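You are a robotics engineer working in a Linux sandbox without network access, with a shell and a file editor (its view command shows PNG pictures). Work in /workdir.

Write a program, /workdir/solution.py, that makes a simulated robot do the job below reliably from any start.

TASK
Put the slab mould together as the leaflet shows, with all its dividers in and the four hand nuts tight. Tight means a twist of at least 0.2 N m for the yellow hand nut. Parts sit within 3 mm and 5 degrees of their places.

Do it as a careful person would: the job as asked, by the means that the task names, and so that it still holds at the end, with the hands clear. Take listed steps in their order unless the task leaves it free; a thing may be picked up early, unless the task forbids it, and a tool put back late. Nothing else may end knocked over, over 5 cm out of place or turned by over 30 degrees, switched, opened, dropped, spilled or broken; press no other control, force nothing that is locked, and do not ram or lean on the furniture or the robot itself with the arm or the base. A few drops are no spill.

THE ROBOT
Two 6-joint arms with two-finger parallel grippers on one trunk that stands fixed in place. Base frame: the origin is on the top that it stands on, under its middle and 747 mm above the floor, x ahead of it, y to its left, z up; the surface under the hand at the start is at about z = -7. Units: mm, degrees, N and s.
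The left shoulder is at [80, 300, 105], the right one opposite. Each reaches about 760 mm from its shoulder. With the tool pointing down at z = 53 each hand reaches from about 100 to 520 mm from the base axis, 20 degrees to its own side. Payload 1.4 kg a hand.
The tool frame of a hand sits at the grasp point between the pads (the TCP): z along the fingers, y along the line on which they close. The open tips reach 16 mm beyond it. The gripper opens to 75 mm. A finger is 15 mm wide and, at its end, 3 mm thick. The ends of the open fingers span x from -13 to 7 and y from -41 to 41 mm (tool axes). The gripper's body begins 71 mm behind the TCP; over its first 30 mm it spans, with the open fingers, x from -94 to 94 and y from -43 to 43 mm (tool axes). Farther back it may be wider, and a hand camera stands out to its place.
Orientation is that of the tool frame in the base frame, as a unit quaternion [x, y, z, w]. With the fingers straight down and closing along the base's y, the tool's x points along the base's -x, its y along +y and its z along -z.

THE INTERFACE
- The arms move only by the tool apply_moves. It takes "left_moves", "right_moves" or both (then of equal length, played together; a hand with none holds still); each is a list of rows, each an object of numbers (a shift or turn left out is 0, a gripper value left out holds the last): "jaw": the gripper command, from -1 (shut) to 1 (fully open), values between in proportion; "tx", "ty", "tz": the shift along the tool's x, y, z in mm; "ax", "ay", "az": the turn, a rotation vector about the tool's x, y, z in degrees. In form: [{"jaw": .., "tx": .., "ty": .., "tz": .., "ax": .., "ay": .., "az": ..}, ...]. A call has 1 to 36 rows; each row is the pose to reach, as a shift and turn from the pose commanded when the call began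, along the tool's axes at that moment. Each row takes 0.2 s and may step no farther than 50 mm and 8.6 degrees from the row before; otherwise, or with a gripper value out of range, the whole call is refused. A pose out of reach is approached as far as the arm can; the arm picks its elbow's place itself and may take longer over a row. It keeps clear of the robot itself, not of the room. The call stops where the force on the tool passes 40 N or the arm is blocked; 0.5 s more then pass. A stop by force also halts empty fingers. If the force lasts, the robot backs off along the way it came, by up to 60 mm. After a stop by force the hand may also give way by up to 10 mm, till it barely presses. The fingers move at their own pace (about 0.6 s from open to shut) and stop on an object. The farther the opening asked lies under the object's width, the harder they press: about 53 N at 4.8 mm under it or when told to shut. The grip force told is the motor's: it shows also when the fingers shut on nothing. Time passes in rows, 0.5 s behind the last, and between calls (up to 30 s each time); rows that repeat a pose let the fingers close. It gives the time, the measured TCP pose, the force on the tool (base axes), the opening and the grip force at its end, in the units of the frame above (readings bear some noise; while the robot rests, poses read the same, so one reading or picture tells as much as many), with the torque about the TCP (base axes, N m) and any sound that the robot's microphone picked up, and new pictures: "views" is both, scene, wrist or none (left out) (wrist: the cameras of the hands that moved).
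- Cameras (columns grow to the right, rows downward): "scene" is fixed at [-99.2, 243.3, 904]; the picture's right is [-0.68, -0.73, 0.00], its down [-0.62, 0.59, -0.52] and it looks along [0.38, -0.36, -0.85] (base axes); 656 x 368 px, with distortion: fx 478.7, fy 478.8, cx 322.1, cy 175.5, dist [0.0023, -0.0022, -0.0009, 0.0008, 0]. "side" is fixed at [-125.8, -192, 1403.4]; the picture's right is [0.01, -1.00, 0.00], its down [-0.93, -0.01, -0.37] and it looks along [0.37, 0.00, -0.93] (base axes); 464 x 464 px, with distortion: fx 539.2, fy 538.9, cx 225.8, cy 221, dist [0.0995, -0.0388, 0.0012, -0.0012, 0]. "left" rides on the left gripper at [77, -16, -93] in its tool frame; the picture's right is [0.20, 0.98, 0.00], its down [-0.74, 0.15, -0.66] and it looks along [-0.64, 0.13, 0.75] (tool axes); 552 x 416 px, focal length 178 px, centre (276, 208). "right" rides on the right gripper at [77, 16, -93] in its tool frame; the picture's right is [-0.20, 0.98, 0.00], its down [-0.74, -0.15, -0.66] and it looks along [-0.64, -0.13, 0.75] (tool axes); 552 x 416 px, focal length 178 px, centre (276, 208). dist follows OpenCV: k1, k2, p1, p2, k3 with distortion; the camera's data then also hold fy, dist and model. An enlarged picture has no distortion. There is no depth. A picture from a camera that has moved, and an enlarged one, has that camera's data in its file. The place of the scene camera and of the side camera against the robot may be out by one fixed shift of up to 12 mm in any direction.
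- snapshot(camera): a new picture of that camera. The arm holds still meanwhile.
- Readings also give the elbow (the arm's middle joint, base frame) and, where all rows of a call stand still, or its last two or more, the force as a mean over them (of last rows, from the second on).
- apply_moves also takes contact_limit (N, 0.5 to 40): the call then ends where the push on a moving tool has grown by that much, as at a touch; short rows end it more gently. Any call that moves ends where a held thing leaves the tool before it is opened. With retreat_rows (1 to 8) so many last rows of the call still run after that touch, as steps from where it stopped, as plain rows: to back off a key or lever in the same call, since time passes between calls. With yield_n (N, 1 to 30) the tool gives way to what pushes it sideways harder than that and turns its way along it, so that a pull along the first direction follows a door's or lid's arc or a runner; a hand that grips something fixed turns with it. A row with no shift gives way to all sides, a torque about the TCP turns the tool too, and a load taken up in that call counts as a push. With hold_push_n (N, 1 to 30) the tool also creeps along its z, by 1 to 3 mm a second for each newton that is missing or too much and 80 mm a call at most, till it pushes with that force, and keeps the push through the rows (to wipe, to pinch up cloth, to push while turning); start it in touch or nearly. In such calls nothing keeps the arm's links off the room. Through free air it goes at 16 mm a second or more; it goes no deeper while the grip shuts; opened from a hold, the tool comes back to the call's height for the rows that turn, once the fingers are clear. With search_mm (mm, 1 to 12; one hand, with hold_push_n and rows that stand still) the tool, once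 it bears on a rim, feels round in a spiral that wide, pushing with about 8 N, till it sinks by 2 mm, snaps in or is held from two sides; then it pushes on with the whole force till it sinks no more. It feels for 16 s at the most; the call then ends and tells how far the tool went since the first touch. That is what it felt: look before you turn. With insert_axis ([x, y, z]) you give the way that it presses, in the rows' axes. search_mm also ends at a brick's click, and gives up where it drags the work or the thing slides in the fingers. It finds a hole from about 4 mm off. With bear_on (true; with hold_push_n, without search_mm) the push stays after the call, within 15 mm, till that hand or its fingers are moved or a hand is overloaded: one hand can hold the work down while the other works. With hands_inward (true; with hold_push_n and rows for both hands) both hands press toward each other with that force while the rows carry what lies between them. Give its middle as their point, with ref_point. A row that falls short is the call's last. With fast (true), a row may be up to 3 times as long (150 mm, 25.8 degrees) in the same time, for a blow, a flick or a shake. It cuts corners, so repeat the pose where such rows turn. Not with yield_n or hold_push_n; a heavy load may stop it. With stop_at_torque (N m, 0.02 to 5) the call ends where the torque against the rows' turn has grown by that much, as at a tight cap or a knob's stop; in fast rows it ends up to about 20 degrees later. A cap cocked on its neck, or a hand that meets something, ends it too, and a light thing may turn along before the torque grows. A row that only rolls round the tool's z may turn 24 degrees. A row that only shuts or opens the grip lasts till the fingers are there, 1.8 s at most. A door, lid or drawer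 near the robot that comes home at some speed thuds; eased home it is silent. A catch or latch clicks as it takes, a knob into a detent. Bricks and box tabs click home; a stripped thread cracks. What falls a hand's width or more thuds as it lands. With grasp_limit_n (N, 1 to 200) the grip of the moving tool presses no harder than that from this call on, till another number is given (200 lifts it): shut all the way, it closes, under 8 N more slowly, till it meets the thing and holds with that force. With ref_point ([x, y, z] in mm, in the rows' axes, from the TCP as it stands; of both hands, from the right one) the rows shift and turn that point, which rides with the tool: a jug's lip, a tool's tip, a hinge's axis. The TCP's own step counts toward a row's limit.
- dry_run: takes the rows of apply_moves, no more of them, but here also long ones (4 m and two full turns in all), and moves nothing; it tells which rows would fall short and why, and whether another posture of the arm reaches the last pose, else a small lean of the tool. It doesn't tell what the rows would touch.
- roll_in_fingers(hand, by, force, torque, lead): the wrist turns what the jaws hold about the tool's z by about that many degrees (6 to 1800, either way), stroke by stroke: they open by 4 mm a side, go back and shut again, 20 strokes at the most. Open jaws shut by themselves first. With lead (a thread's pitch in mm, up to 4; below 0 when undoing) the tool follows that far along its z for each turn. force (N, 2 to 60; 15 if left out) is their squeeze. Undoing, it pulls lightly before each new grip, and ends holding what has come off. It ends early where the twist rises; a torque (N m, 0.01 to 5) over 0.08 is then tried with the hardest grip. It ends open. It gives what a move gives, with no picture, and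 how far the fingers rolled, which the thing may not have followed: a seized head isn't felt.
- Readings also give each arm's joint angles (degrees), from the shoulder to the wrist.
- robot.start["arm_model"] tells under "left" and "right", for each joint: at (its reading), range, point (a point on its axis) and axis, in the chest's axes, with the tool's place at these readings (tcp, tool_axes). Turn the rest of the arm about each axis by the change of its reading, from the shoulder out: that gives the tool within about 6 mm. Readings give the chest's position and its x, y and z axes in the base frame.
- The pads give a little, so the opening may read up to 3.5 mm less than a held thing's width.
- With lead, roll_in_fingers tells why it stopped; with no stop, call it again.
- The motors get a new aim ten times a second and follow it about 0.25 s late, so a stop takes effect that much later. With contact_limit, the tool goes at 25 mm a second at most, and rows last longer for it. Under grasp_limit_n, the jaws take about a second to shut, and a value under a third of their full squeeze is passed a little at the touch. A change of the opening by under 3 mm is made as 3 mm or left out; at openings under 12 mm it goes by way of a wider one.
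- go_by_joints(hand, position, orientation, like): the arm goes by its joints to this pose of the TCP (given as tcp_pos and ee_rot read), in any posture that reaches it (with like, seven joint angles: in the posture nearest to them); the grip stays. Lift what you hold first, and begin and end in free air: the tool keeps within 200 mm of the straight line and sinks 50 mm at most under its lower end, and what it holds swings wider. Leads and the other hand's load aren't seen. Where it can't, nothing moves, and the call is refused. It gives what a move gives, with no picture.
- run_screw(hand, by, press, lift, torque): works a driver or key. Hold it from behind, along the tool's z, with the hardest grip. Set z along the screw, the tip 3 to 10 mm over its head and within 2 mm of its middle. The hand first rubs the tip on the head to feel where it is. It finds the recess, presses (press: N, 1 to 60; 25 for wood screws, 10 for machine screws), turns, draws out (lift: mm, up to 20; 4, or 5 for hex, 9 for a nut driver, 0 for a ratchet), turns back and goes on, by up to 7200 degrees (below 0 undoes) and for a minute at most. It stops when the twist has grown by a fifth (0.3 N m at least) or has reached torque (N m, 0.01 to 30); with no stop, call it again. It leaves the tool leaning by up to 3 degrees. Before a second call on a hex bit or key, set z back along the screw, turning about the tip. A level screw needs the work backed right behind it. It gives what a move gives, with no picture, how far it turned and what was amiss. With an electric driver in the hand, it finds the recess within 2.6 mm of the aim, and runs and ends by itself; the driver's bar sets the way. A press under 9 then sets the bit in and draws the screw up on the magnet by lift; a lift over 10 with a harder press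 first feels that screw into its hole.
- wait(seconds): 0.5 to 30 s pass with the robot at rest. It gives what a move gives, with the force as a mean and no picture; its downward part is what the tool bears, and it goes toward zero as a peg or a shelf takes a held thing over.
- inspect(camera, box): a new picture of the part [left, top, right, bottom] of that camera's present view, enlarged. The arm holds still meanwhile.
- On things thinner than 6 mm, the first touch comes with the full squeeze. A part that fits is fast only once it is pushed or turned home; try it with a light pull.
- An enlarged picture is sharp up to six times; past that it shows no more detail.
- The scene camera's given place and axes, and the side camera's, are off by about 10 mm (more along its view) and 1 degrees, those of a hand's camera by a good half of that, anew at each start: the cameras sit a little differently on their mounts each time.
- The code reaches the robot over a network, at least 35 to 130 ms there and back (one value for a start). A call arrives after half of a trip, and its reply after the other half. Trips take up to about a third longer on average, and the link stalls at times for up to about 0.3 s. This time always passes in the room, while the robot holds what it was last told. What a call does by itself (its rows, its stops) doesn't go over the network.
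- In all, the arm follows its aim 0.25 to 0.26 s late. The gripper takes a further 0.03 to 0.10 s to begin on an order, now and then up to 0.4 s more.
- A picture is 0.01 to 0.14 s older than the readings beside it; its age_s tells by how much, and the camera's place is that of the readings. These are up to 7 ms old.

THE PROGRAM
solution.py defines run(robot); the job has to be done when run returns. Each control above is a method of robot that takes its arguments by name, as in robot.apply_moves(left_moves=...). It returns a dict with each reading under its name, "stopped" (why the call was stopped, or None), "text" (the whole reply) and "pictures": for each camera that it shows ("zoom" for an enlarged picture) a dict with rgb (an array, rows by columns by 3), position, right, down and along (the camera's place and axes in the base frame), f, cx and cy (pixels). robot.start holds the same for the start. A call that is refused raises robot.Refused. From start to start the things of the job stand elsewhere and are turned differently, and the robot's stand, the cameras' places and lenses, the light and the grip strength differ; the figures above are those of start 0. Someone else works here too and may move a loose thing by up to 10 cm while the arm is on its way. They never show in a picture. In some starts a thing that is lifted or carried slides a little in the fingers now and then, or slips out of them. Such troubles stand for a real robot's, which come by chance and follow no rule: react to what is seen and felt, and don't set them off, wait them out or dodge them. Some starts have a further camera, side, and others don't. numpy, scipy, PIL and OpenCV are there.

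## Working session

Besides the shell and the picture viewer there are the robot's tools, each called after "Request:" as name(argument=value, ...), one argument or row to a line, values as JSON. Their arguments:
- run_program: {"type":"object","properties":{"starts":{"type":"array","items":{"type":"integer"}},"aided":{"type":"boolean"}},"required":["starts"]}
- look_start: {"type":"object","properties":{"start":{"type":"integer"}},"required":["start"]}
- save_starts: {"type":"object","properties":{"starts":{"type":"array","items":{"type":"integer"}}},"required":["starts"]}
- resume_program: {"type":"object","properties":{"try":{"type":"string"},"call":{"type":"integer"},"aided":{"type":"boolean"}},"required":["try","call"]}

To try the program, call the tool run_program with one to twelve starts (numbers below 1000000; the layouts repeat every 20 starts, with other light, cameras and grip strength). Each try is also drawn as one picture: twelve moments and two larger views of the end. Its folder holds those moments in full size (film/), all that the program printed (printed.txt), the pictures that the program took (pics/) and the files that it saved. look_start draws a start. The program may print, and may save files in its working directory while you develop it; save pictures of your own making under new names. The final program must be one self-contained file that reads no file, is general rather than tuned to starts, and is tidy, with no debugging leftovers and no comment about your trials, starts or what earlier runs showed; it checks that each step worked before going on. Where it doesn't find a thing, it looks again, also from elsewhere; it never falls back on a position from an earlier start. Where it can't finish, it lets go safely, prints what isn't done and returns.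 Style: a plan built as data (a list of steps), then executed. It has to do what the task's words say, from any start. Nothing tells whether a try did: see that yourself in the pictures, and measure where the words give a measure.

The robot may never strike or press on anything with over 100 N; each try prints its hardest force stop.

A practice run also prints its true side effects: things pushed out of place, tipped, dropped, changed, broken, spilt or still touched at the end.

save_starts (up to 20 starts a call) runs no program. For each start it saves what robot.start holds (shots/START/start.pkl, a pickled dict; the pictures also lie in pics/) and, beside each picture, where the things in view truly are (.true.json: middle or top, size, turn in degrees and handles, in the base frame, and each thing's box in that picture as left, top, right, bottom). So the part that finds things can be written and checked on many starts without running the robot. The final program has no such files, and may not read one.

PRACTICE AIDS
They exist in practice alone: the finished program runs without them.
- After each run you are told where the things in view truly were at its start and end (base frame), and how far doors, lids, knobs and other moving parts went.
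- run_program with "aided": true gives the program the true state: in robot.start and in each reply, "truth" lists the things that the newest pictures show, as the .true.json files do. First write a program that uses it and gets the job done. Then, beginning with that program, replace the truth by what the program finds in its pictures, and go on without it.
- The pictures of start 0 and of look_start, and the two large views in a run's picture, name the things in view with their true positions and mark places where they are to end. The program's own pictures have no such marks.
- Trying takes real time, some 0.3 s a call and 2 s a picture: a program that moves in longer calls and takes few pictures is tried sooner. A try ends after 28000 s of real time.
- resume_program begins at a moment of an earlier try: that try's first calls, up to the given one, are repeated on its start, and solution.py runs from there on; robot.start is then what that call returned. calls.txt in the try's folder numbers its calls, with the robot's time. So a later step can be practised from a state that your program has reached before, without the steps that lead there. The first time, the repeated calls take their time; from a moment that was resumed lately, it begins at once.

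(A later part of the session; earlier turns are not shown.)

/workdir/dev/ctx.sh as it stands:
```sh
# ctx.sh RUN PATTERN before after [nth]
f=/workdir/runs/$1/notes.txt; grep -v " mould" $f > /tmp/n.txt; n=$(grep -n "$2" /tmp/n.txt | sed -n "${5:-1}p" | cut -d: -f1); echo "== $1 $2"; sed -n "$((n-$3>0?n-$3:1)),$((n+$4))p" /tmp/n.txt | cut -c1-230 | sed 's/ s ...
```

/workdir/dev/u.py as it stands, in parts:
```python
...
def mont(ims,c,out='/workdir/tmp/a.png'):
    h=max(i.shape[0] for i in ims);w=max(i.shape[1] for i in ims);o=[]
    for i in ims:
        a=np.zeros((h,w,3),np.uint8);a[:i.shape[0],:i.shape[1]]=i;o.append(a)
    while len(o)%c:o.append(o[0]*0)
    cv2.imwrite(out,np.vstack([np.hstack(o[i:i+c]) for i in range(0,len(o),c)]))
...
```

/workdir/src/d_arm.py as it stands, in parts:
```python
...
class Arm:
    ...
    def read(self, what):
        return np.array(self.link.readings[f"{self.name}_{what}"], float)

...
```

Request:
run_program(
  starts=[0,2,4,5,6,8,12,14],
)

```text
start 0: the program ran to its end; ended at 870 s after 735 calls; force stops 0; side effects: none; picture: runs/025_start0/film.png
truly, at the start (base frame, mm): long mould wall middle [295.0, -516.0, 25.0], turned -8.0 degrees; short mould wall middle [307.0, -432.0, 25.0], turned -8.0 degrees; long mould wall middle [301.0, -474.0, 25.0], turned -8.0 degrees; short mould wall middle [462.0, -169.0, 17.0], turned -88.0 degrees; long divider middle [352.0, 179.0, 21.0], turned -1.0 degrees; long divider middle [352.0, 147.0, 21.0], turned -1.0 degrees; short divider middle [352.0, 115.0, 21.0], turned -1.0 degrees; short divider middle [351.0, 83.0, 21.0], turned -1.0 degrees; short divider middle [351.0, 51.0, 21.0], turned -1.0 degrees; short divider middle [351.0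, 19.0, 21.0], turned -1.0 degrees; clamp bar middle [344.0, -581.0, -1.0], turned -3.0 degrees; clamp bar middle [309.0, -671.0, -1.0], turned 168.0 degrees; yellow hand nut middle [656.0, 122.0, 0.0], turned 48.0 degrees; yellow hand nut middle [534.0, 135.0, 0.0], turned -132.0 degrees; yellow hand nut middle [102.0, 86.0, 0.0], turned 29.0 degrees; yellow hand nut middle [166.0, 179.0, 0.0], turned -8.0 degrees
truly, at the end (base frame, mm): long mould wall middle [207.0, -177.0, 29.0], turned -92.0 degrees; short mould wall middle [290.0, -295.0, 29.0], turned -2.0 degrees; long mould wall middle [380.0, -182.0, 29.0], turned 88.0 degrees; short mould wall middle [297.0, -64.0, 29.0], turned 178.0 degrees; long divider middle [364.0, 43.0, 43.0], turned -50.0 degrees; long divider middle [352.0, 148.0, 21.0], turned -1.0 degrees; short divider middle [352.0, 115.0, 21.0], turned -1.0 degrees; short divider middle [352.0, 84.0, 21.0], turned -1.0 degrees; short divider middle [351.0, 52.0, 21.0], turned 0.0 degrees; short divider middle [351.0, 20.0, 21.0], turned -1.0 degrees; clamp bar middle [344.0, -581.0, -1.0], turned -3.0 degrees; clamp bar middle [369.0, -414.0, 21.0], turned -140.0 degrees; yellow hand nut middle [656.0, 122.0, 0.0], turned 48.0 degrees; yellow hand nut middle [467.0, -10.0, 0.0], turned -2.0 degrees; yellow hand nut middle [371.0, -298.0, 60.0], turned 113.0 degrees; yellow hand nut middle [166.0, 179.0, 0.0], turned -8.0 degrees
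real s 888 cpu 91 calls 735

start 2: the program ran to its end; ended at 830 s after 745 calls; force stops 0; side effects: none; picture: runs/025_start2/film.png
truly, at the start (base frame, mm): long mould wall middle [332.0, -410.0, 28.0], turned 2.0 degrees; short mould wall middle [329.0, -326.0, 28.0], turned 2.0 degrees; long mould wall middle [331.0, -368.0, 28.0], turned 2.0 degrees; short mould wall middle [327.0, -284.0, 28.0], turned 2.0 degrees; long divider middle [311.0, 335.0, 24.0], turned 36.0 degrees; long divider middle [330.0, 309.0, 24.0], turned 36.0 degrees; short divider middle [348.0, 283.0, 24.0], turned 36.0 degrees; short divider middle [367.0, 257.0, 24.0], turned 36.0 degrees; short divider middle [386.0, 231.0, 24.0], turned 36.0 degrees; short divider middle [404.0, 205.0, 24.0], turned 36.0 degrees; clamp bar middle [373.0, -621.0, 2.0], turned 175.0 degrees; clamp bar middle [385.0, -496.0, 2.0], turned -4.0 degrees; yellow hand nut middle [643.0, 308.0, 3.0], turned 31.0 degrees; yellow hand nut middle [571.0, 209.0, 3.0], turned -161.0 degrees; yellow hand nut middle [508.0, 339.0, 3.0], turned -26.0 degrees; yellow hand nut middle [159.0, 466.0, 3.0], turned 87.0 degrees
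truly, at the end (base frame, mm): long mould wall middle [384.0, -66.0, 32.0], turned 89.0 degrees; short mould wall middle [294.0, -179.0, 32.0], turned -1.0 degrees; long mould wall middle [210.0, -63.0, 32.0], turned -91.0 degrees; short mould wall middle [301.0, 51.0, 32.0], turned 179.0 degrees; long divider middle [333.0, 307.0, 46.0], turned 14.0 degrees; long divider middle [329.0, 309.0, 24.0], turned 36.0 degrees; short divider middle [348.0, 283.0, 24.0], turned 36.0 degrees; short divider middle [358.0, 126.0, -2.0], turned 4.0 degrees; short divider middle [385.0, 231.0, 24.0], turned 36.0 degrees; short divider middle [403.0, 204.0, 24.0], turned 35.0 degrees; clamp bar middle [299.0, -365.0, 24.0], turned -157.0 degrees; clamp bar middle [385.0, -496.0, 2.0], turned -4.0 degrees; yellow hand nut middle [643.0, 308.0, 3.0], turned 31.0 degrees; yellow hand nut middle [571.0, 209.0, 3.0], turned -161.0 degrees; yellow hand nut middle [495.0, 299.0, 3.0], turned -24.0 degrees; yellow hand nut middle [290.0, 374.0, 3.0], turned 117.0 degrees
real s 831 cpu 97 calls 745

start 4: the program ran to its end; ended at 699 s after 534 calls; force stops 0; side effects: none; picture: runs/025_start4/film.png
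truly, at the start (base frame, mm): long mould wall middle [468.0, -534.0, 21.0], turned -180.0 degrees; short mould wall middle [384.0, -316.0, 29.0], turned 6.0 degrees; long mould wall middle [495.0, -183.0, 21.0], turned 93.0 degrees; short mould wall middle [379.0, -274.0, 29.0], turned 6.0 degrees; long divider middle [385.0, 296.0, 24.0], turned -1.0 degrees; long divider middle [384.0, 264.0, 24.0], turned -1.0 degrees; short divider middle [384.0, 232.0, 24.0], turned -1.0 degrees; short divider middle [384.0, 200.0, 24.0], turned -1.0 degrees; short divider middle [383.0, 168.0, 24.0], turned -1.0 degrees; short divider middle [383.0, 136.0, 24.0], turned -1.0 degrees; clamp bar middle [435.0, -479.0, 3.0], turned 2.0 degrees; clamp bar middle [410.0, -587.0, 3.0], turned 5.0 degrees; yellow hand nut middle [426.0, 377.0, 3.0], turned 164.0 degrees; yellow hand nut middle [313.0, 425.0, 3.0], turned 71.0 degrees; yellow hand nut middle [508.0, 154.0, 3.0], turned -81.0 degrees; yellow hand nut middle [485.0, 343.0, 3.0], turned -86.0 degrees
truly, at the end (base frame, mm): long mould wall middle [254.0, -71.0, 33.0], turned -88.0 degrees; short mould wall middle [384.0, -316.0, 29.0], turned 6.0 degrees; long mould wall middle [483.0, -121.0, 21.0], turned 96.0 degrees; short mould wall middle [378.0, -274.0, 29.0], turned 6.0 degrees; long divider middle [308.0, -58.0, 36.0], turned -88.0 degrees; long divider middle [384.0, 264.0, 24.0], turned -1.0 degrees; short divider middle [388.0, 185.0, 33.0], turned -1.0 degrees; short divider middle [384.0, 201.0, 24.0], turned -1.0 degrees; short divider middle [383.0, 167.0, 24.0], turned -1.0 degrees; short divider middle [383.0, 136.0, 24.0], turned -1.0 degrees; clamp bar middle [399.0, -461.0, 3.0], turned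 1.0 degrees; clamp bar middle [410.0, -587.0, 3.0], turned 5.0 degrees; yellow hand nut middle [357.0, 152.0, 11.0], turned 175.0 degrees; yellow hand nut middle [363.0, 298.0, 11.0], turned 76.0 degrees; yellow hand nut middle [508.0, 154.0, 3.0], turned -81.0 degrees; wall rack middle [386.0, -337.0, 8.0], turned -84.0 degrees
real s 581 cpu 101 calls 534

start 5: the program ran to its end; ended at 821 s after 754 calls; force stops 0; side effects: none; picture: runs/025_start5/film.png
truly, at the start (base frame, mm): long mould wall middle [234.0, -113.0, 32.0], turned 5.0 degrees; short mould wall middle [475.0, 151.0, 24.0], turned -76.0 degrees; long mould wall middle [231.0, -72.0, 32.0], turned 5.0 degrees; short mould wall middle [223.0, 12.0, 32.0], turned 5.0 degrees; long divider middle [434.0, 612.0, 28.0], turned -1.0 degrees; long divider middle [434.0, 580.0, 28.0], turned -1.0 degrees; short divider middle [434.0, 548.0, 28.0], turned -1.0 degrees; short divider middle [434.0, 516.0, 28.0], turned -1.0 degrees; short divider middle [433.0, 484.0, 28.0], turned -1.0 degrees; short divider middle [433.0, 452.0, 28.0], turned -1.0 degrees; clamp bar middle [337.0, -177.0, 6.0], turned -1.0 degrees; clamp bar middle [265.0, -246.0, 6.0], turned -173.0 degrees; yellow hand nut middle [204.0, 629.0, 7.0], turned 102.0 degrees; yellow hand nut middle [527.0, 687.0, 7.0], turned 15.0 degrees; yellow hand nut middle [482.0, 367.0, 7.0], turned 87.0 degrees; yellow hand nut middle [593.0, 667.0, 7.0], turned -85.0 degrees
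truly, at the end (base frame, mm): long mould wall middle [410.0, 213.0, 36.0], turned 88.0 degrees; short mould wall middle [319.0, 101.0, 36.0], turned -2.0 degrees; long mould wall middle [237.0, 220.0, 36.0], turned -92.0 degrees; short mould wall middle [329.0, 332.0, 36.0], turned 178.0 degrees; long divider middle [435.0, 610.0, 28.0], turned -1.0 degrees; long divider middle [357.0, 258.0, 47.0], turned -87.0 degrees; short divider middle [434.0, 546.0, 28.0], turned -1.0 degrees; short divider middle [426.0, 465.0, 42.0], turned -1.0 degrees; short divider middle [433.0, 482.0, 28.0], turned -1.0 degrees; short divider middle [433.0, 450.0, 28.0], turned -1.0 degrees; clamp bar middle [283.0, 227.0, 66.0], turned -166.0 degrees; clamp bar middle [265.0, -246.0, 6.0], turned -173.0 degrees; yellow hand nut middle [244.0, 557.0, 7.0], turned 110.0 degrees; yellow hand nut middle [527.0, 687.0, 7.0], turned 15.0 degrees; yellow hand nut middle [337.0, 127.0, 27.0], turned 77.0 degrees; yellow hand nut middle [593.0, 667.0, 7.0], turned -85.0 degrees
real s 766 cpu 86 calls 754

start 6: the program ran to its end; ended at 843 s after 763 calls; force stops 0; side effects: none; picture: runs/025_start6/film.png
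truly, at the start (base frame, mm): long mould wall middle [367.0, -356.0, 27.0], turned -10.0 degrees; short mould wall middle [487.0, -41.0, 19.0], turned -88.0 degrees; long mould wall middle [374.0, -315.0, 27.0], turned -10.0 degrees; short mould wall middle [388.0, -232.0, 27.0], turned -10.0 degrees; long divider middle [428.0, 394.0, 22.0], turned -17.0 degrees; long divider middle [419.0, 364.0, 22.0], turned -17.0 degrees; short divider middle [409.0, 333.0, 22.0], turned -17.0 degrees; short divider middle [400.0, 302.0, 22.0], turned -17.0 degrees; short divider middle [391.0, 272.0, 22.0], turned -17.0 degrees; short divider middle [382.0, 241.0, 22.0], turned -17.0 degrees; clamp bar middle [359.0, -422.0, 1.0], turned -6.0 degrees; clamp bar middle [346.0, -556.0, 1.0], turned 17.0 degrees; yellow hand nut middle [229.0, 323.0, 1.0], turned -174.0 degrees; yellow hand nut middle [649.0, 290.0, 1.0], turned -77.0 degrees; yellow hand nut middle [513.0, 535.0, 1.0], turned -123.0 degrees; yellow hand nut middle [509.0, 149.0, 1.0], turned -175.0 degrees
truly, at the end (base frame, mm): long mould wall middle [259.0, 1.0, 31.0], turned -96.0 degrees; short mould wall middle [358.0, 106.0, 31.0], turned 174.0 degrees; long mould wall middle [430.0, -18.0, 31.0], turned 84.0 degrees; short mould wall middle [333.0, -123.0, 31.0], turned -6.0 degrees; long divider middle [428.0, 394.0, 22.0], turned -17.0 degrees; long divider middle [356.0, 27.0, 40.0], turned -67.0 degrees; short divider middle [409.0, 333.0, 22.0], turned -17.0 degrees; short divider middle [400.0, 302.0, 22.0], turned -17.0 degrees; short divider middle [391.0, 272.0, 22.0], turned -17.0 degrees; short divider middle [381.0, 211.0, 14.0], turned -15.0 degrees; clamp bar middle [363.0, -178.0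, 49.0], turned 41.0 degrees; clamp bar middle [346.0, -556.0, 1.0], turned 17.0 degrees; yellow hand nut middle [276.0, 179.0, 1.0], turned 151.0 degrees; yellow hand nut middle [649.0, 290.0, 1.0], turned -77.0 degrees; yellow hand nut middle [513.0, 535.0, 1.0], turned -123.0 degrees; yellow hand nut middle [430.0, 143.0, 21.0], turned -136.0 degrees
real s 800 cpu 89 calls 763

start 8: the program ran to its end; ended at 996 s after 795 calls; force stops 0; side effects: none; picture: runs/025_start8/film.png
truly, at the start (base frame, mm): long mould wall middle [372.0, -448.0, 27.0], turned 3.0 degrees; short mould wall middle [367.0, -364.0, 27.0], turned 3.0 degrees; long mould wall middle [369.0, -406.0, 27.0], turned 3.0 degrees; short mould wall middle [472.0, -247.0, 19.0], turned -77.0 degrees; long divider middle [392.0, 258.0, 23.0], turned -4.0 degrees; long divider middle [390.0, 226.0, 23.0], turned -4.0 degrees; short divider middle [388.0, 194.0, 23.0], turned -4.0 degrees; short divider middle [386.0, 162.0, 23.0], turned -4.0 degrees; short divider middle [384.0, 130.0, 23.0], turned -4.0 degrees; short divider middle [382.0, 98.0, 23.0], turned -4.0 degrees; clamp bar middle [387.0, -514.0, 1.0], turned 3.0 degrees; clamp bar middle [284.0, -608.0, 1.0], turned 3.0 degrees; yellow hand nut middle [130.0, 181.0, 2.0], turned -6.0 degrees; yellow hand nut middle [409.0, 390.0, 2.0], turned 34.0 degrees; yellow hand nut middle [206.0, 300.0, 2.0], turned 105.0 degrees; yellow hand nut middle [211.0, 350.0, 2.0], turned -161.0 degrees
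truly, at the end (base frame, mm): long mould wall middle [234.0, -119.0, 31.0], turned -88.0 degrees; short mould wall middle [325.0, -231.0, 31.0], turned 2.0 degrees; long mould wall middle [407.0, -113.0, 31.0], turned 93.0 degrees; short mould wall middle [471.0, -253.0, 19.0], turned -70.0 degrees; long divider middle [356.0, -33.0, 35.0], turned -68.0 degrees; long divider middle [390.0, 226.0, 23.0], turned -4.0 degrees; short divider middle [390.0, 155.0, 37.0], turned -2.0 degrees; short divider middle [386.0, 162.0, 23.0], turned -4.0 degrees; short divider middle [384.0, 131.0, 23.0], turned -4.0 degrees; short divider middle [382.0, 99.0, 23.0], turned -4.0 degrees; clamp bar middle [387.0, -514.0, 1.0], turned 3.0 degrees; clamp bar middle [343.0, -519.0, 13.0], turned 18.0 degrees; yellow hand nut middle [130.0, 181.0, 2.0], turned -6.0 degrees; yellow hand nut middle [409.0, 390.0, 2.0], turned 34.0 degrees; yellow hand nut middle [220.0, 86.0, 2.0], turned 74.0 degrees; yellow hand nut middle [145.0, 227.0, 2.0], turned -100.0 degrees
put in long wall 1: the right hand lost what it held
real s 1067 cpu 264 calls 795

start 12: the program ran to its end; ended at 795 s after 714 calls; force stops 0; side effects: none; picture: runs/025_start12/film.png
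truly, at the start (base frame, mm): long mould wall middle [419.0, -469.0, 23.0], turned 10.0 degrees; short mould wall middle [405.0, -386.0, 23.0], turned 10.0 degrees; long mould wall middle [412.0, -428.0, 23.0], turned 10.0 degrees; short mould wall middle [512.0, -253.0, 15.0], turned -101.0 degrees; long divider middle [333.0, 261.0, 18.0], turned 4.0 degrees; long divider middle [335.0, 230.0, 18.0], turned 4.0 degrees; short divider middle [337.0, 198.0, 18.0], turned 4.0 degrees; short divider middle [340.0, 166.0, 18.0], turned 4.0 degrees; short divider middle [342.0, 134.0, 18.0], turned 4.0 degrees; short divider middle [345.0, 102.0, 18.0], turned 4.0 degrees; clamp bar middle [443.0, -537.0, -3.0], turned 4.0 degrees; clamp bar middle [328.0, -625.0, -3.0], turned -163.0 degrees; yellow hand nut middle [325.0, 362.0, -3.0], turned -167.0 degrees; yellow hand nut middle [510.0, 335.0, -3.0], turned 49.0 degrees; yellow hand nut middle [533.0, 177.0, -3.0], turned -81.0 degrees; yellow hand nut middle [101.0, 139.0, -3.0], turned 177.0 degrees
truly, at the end (base frame, mm): long mould wall middle [430.0, -126.0, 27.0], turned 97.0 degrees; short mould wall middle [359.0, -251.0, 27.0], turned 7.0 degrees; long mould wall middle [258.0, -146.0, 27.0], turned -83.0 degrees; short mould wall middle [331.0, -22.0, 27.0], turned -173.0 degrees; long divider middle [338.0, -110.0, 35.0], turned -67.0 degrees; long divider middle [335.0, 230.0, 18.0], turned 4.0 degrees; short divider middle [385.0, 62.0, -7.0], turned -170.0 degrees; short divider middle [340.0, 166.0, 18.0], turned 4.0 degrees; short divider middle [342.0, 133.0, 18.0], turned 4.0 degrees; short divider middle [345.0, 102.0, 18.0], turned 4.0 degrees; clamp bar middle [443.0, -537.0, -3.0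], turned 4.0 degrees; clamp bar middle [385.0, -304.0, 38.0], turned -136.0 degrees; yellow hand nut middle [266.0, 50.0, -3.0], turned -121.0 degrees; yellow hand nut middle [480.0, 134.0, -3.0], turned 62.0 degrees; yellow hand nut middle [533.0, 177.0, -3.0], turned -81.0 degrees; yellow hand nut middle [101.0, 139.0, -3.0], turned 177.0 degrees
real s 746 cpu 85 calls 714

start 14: the program ran to its end; ended at 838 s after 715 calls; force stops 0; side effects: none; picture: runs/025_start14/film.png
truly, at the start (base frame, mm): long mould wall middle [382.0, -276.0, 24.0], turned 15.0 degrees; short mould wall middle [361.0, -194.0, 24.0], turned 15.0 degrees; long mould wall middle [432.0, -219.0, 24.0], turned -165.0 degrees; short mould wall middle [350.0, -154.0, 24.0], turned 15.0 degrees; long divider middle [321.0, 445.0, 20.0], turned 7.0 degrees; long divider middle [325.0, 413.0, 20.0], turned 7.0 degrees; short divider middle [328.0, 381.0, 20.0], turned 7.0 degrees; short divider middle [332.0, 350.0, 20.0], turned 7.0 degrees; short divider middle [336.0, 318.0, 20.0], turned 7.0 degrees; short divider middle [339.0, 286.0, 20.0], turned 7.0 degrees; clamp bar middle [462.0, -438.0, -2.0], turned 179.0 degrees; clamp bar middle [462.0, -353.0, -2.0], turned -3.0 degrees; yellow hand nut middle [328.0, 531.0, -1.0], turned 177.0 degrees; yellow hand nut middle [164.0, 345.0, -1.0], turned -91.0 degrees; yellow hand nut middle [125.0, 492.0, -1.0], turned 13.0 degrees; yellow hand nut middle [502.0, 368.0, -1.0], turned -167.0 degrees
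truly, at the end (base frame, mm): long mould wall middle [392.0, 76.0, 28.0], turned 95.0 degrees; short mould wall middle [316.0, -47.0, 28.0], turned 5.0 degrees; long mould wall middle [220.0, 60.0, 28.0], turned -85.0 degrees; short mould wall middle [296.0, 182.0, 28.0], turned -175.0 degrees; long divider middle [366.0, 134.0, 72.0], turned -68.0 degrees; long divider middle [325.0, 413.0, 20.0], turned 7.0 degrees; short divider middle [376.0, 252.0, 5.0], turned 6.0 degrees; short divider middle [332.0, 350.0, 20.0], turned 7.0 degrees; short divider middle [336.0, 318.0, 20.0], turned 7.0 degrees; short divider middle [339.0, 286.0, 20.0], turned 7.0 degrees; clamp bar middle [462.0, -438.0, -2.0], turned 179.0 degrees; clamp bar middle [338.0, -108.0, 39.0], turned 50.0 degrees; yellow hand nut middle [275.0, 550.0, -1.0], turned 176.0 degrees; yellow hand nut middle [164.0, 345.0, -1.0], turned -91.0 degrees; yellow hand nut middle [125.0, 492.0, -1.0], turned 13.0 degrees; yellow hand nut middle [502.0, 368.0, -1.0], turned -167.0 degrees
real s 807 cpu 90 calls 715
```

```bash
cd /workdir && ls runs/025_start0/film; bash dev/ctx.sh 025_start8 TROUBLE 8 8; python3 -c "
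exec(open('dev/u.py').read())
ims=[]
for r in sorted(glob.glob('runs/025_*')):
    f=sorted(glob.glob(r+'/film/*'))
    i=cv2.imread(f[-2]);print(f[-2],i.shape);ims.append(cv2.resize(i,None,fx=640/i.shape[1],fy=640/i.shape[1]))
mont(ims,3)"
```

```text
00_0s.png
01_42s.png
02_94s.png
03_152s.png
04_263s.png
05_347s.png
06_419s.png
07_468s.png
08_516s.png
09_581s.png
10_716s.png
11_870s.png
== 025_start8 TROUBLE
206 ! in seat long wall 0 0.27 345 [ 1.54 -0.88 65. 1.58 -1.18 0.83]
206 ! in seat long wall 1 0.23 323 [ 0.83 -0.83 -13.42 -0.1 -0.33 -0.23]
206 === STATE find the parts 241.9
206 hop long wall right [ 0. 0. 42.65 0. -15. 0. ] 0 [421.56 -85.61 12. ]
210 part sup 0.87 n 280 [-0.3 0.09 1.45 0.02 0.2 0.02]
214 gripped 14.8 [ 0.33 0. 0.07 0. -0.08 -0. ]
216 # 277.3 ['stopped in row 4 (right hand): the held thing left the tool; the commanded pose is now the measured one']
216 ! TROUBLE 277.3 the right hand lost what it held
304 ! in seat long wall 0 0.3 372 [ -0.67 1.49 -20.21 0.3 -0.94 0.55]
304 ! in seat long wall 1 0.23 349 [ 1.59 4.48 44.39 3.01 0.21 -0.02]
304 hop long wall right [-44. 0. 41.92 0. -7. 0. ] 0 [421.4 -84.68 12. ]
308 part sup 0.80 n 312 [-0.52 0.1 0.95 0.08 0.21 0.09]
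312 gripped 14.4 [ 0.44 0. 0.06 -0. 0.06 0. ]
324 sight sup 0.83 n 660 [-3.04 -0.4 -1.87 0.08 1.95 -0.2 ]
324 held 0.83 [-2.6 -0.4 -1.81 0.08 2.01 -0.2 ]
336 sight sup 0.84 n 651 [ 1.33 -0.15 0.1 0.04 -0.22 -0.05]
runs/025_start0/film/10_716s.png (400, 640, 3)
runs/025_start12/film/10_646s.png (400, 640, 3)
runs/025_start14/film/10_706s.png (400, 640, 3)
runs/025_start2/film/10_675s.png (400, 640, 3)
runs/025_start4/film/10_626s.png (400, 640, 3)
runs/025_start5/film/10_700s.png (400, 640, 3)
runs/025_start6/film/10_693s.png (400, 640, 3)
runs/025_start8/film/10_808s.png (400, 640, 3)
```

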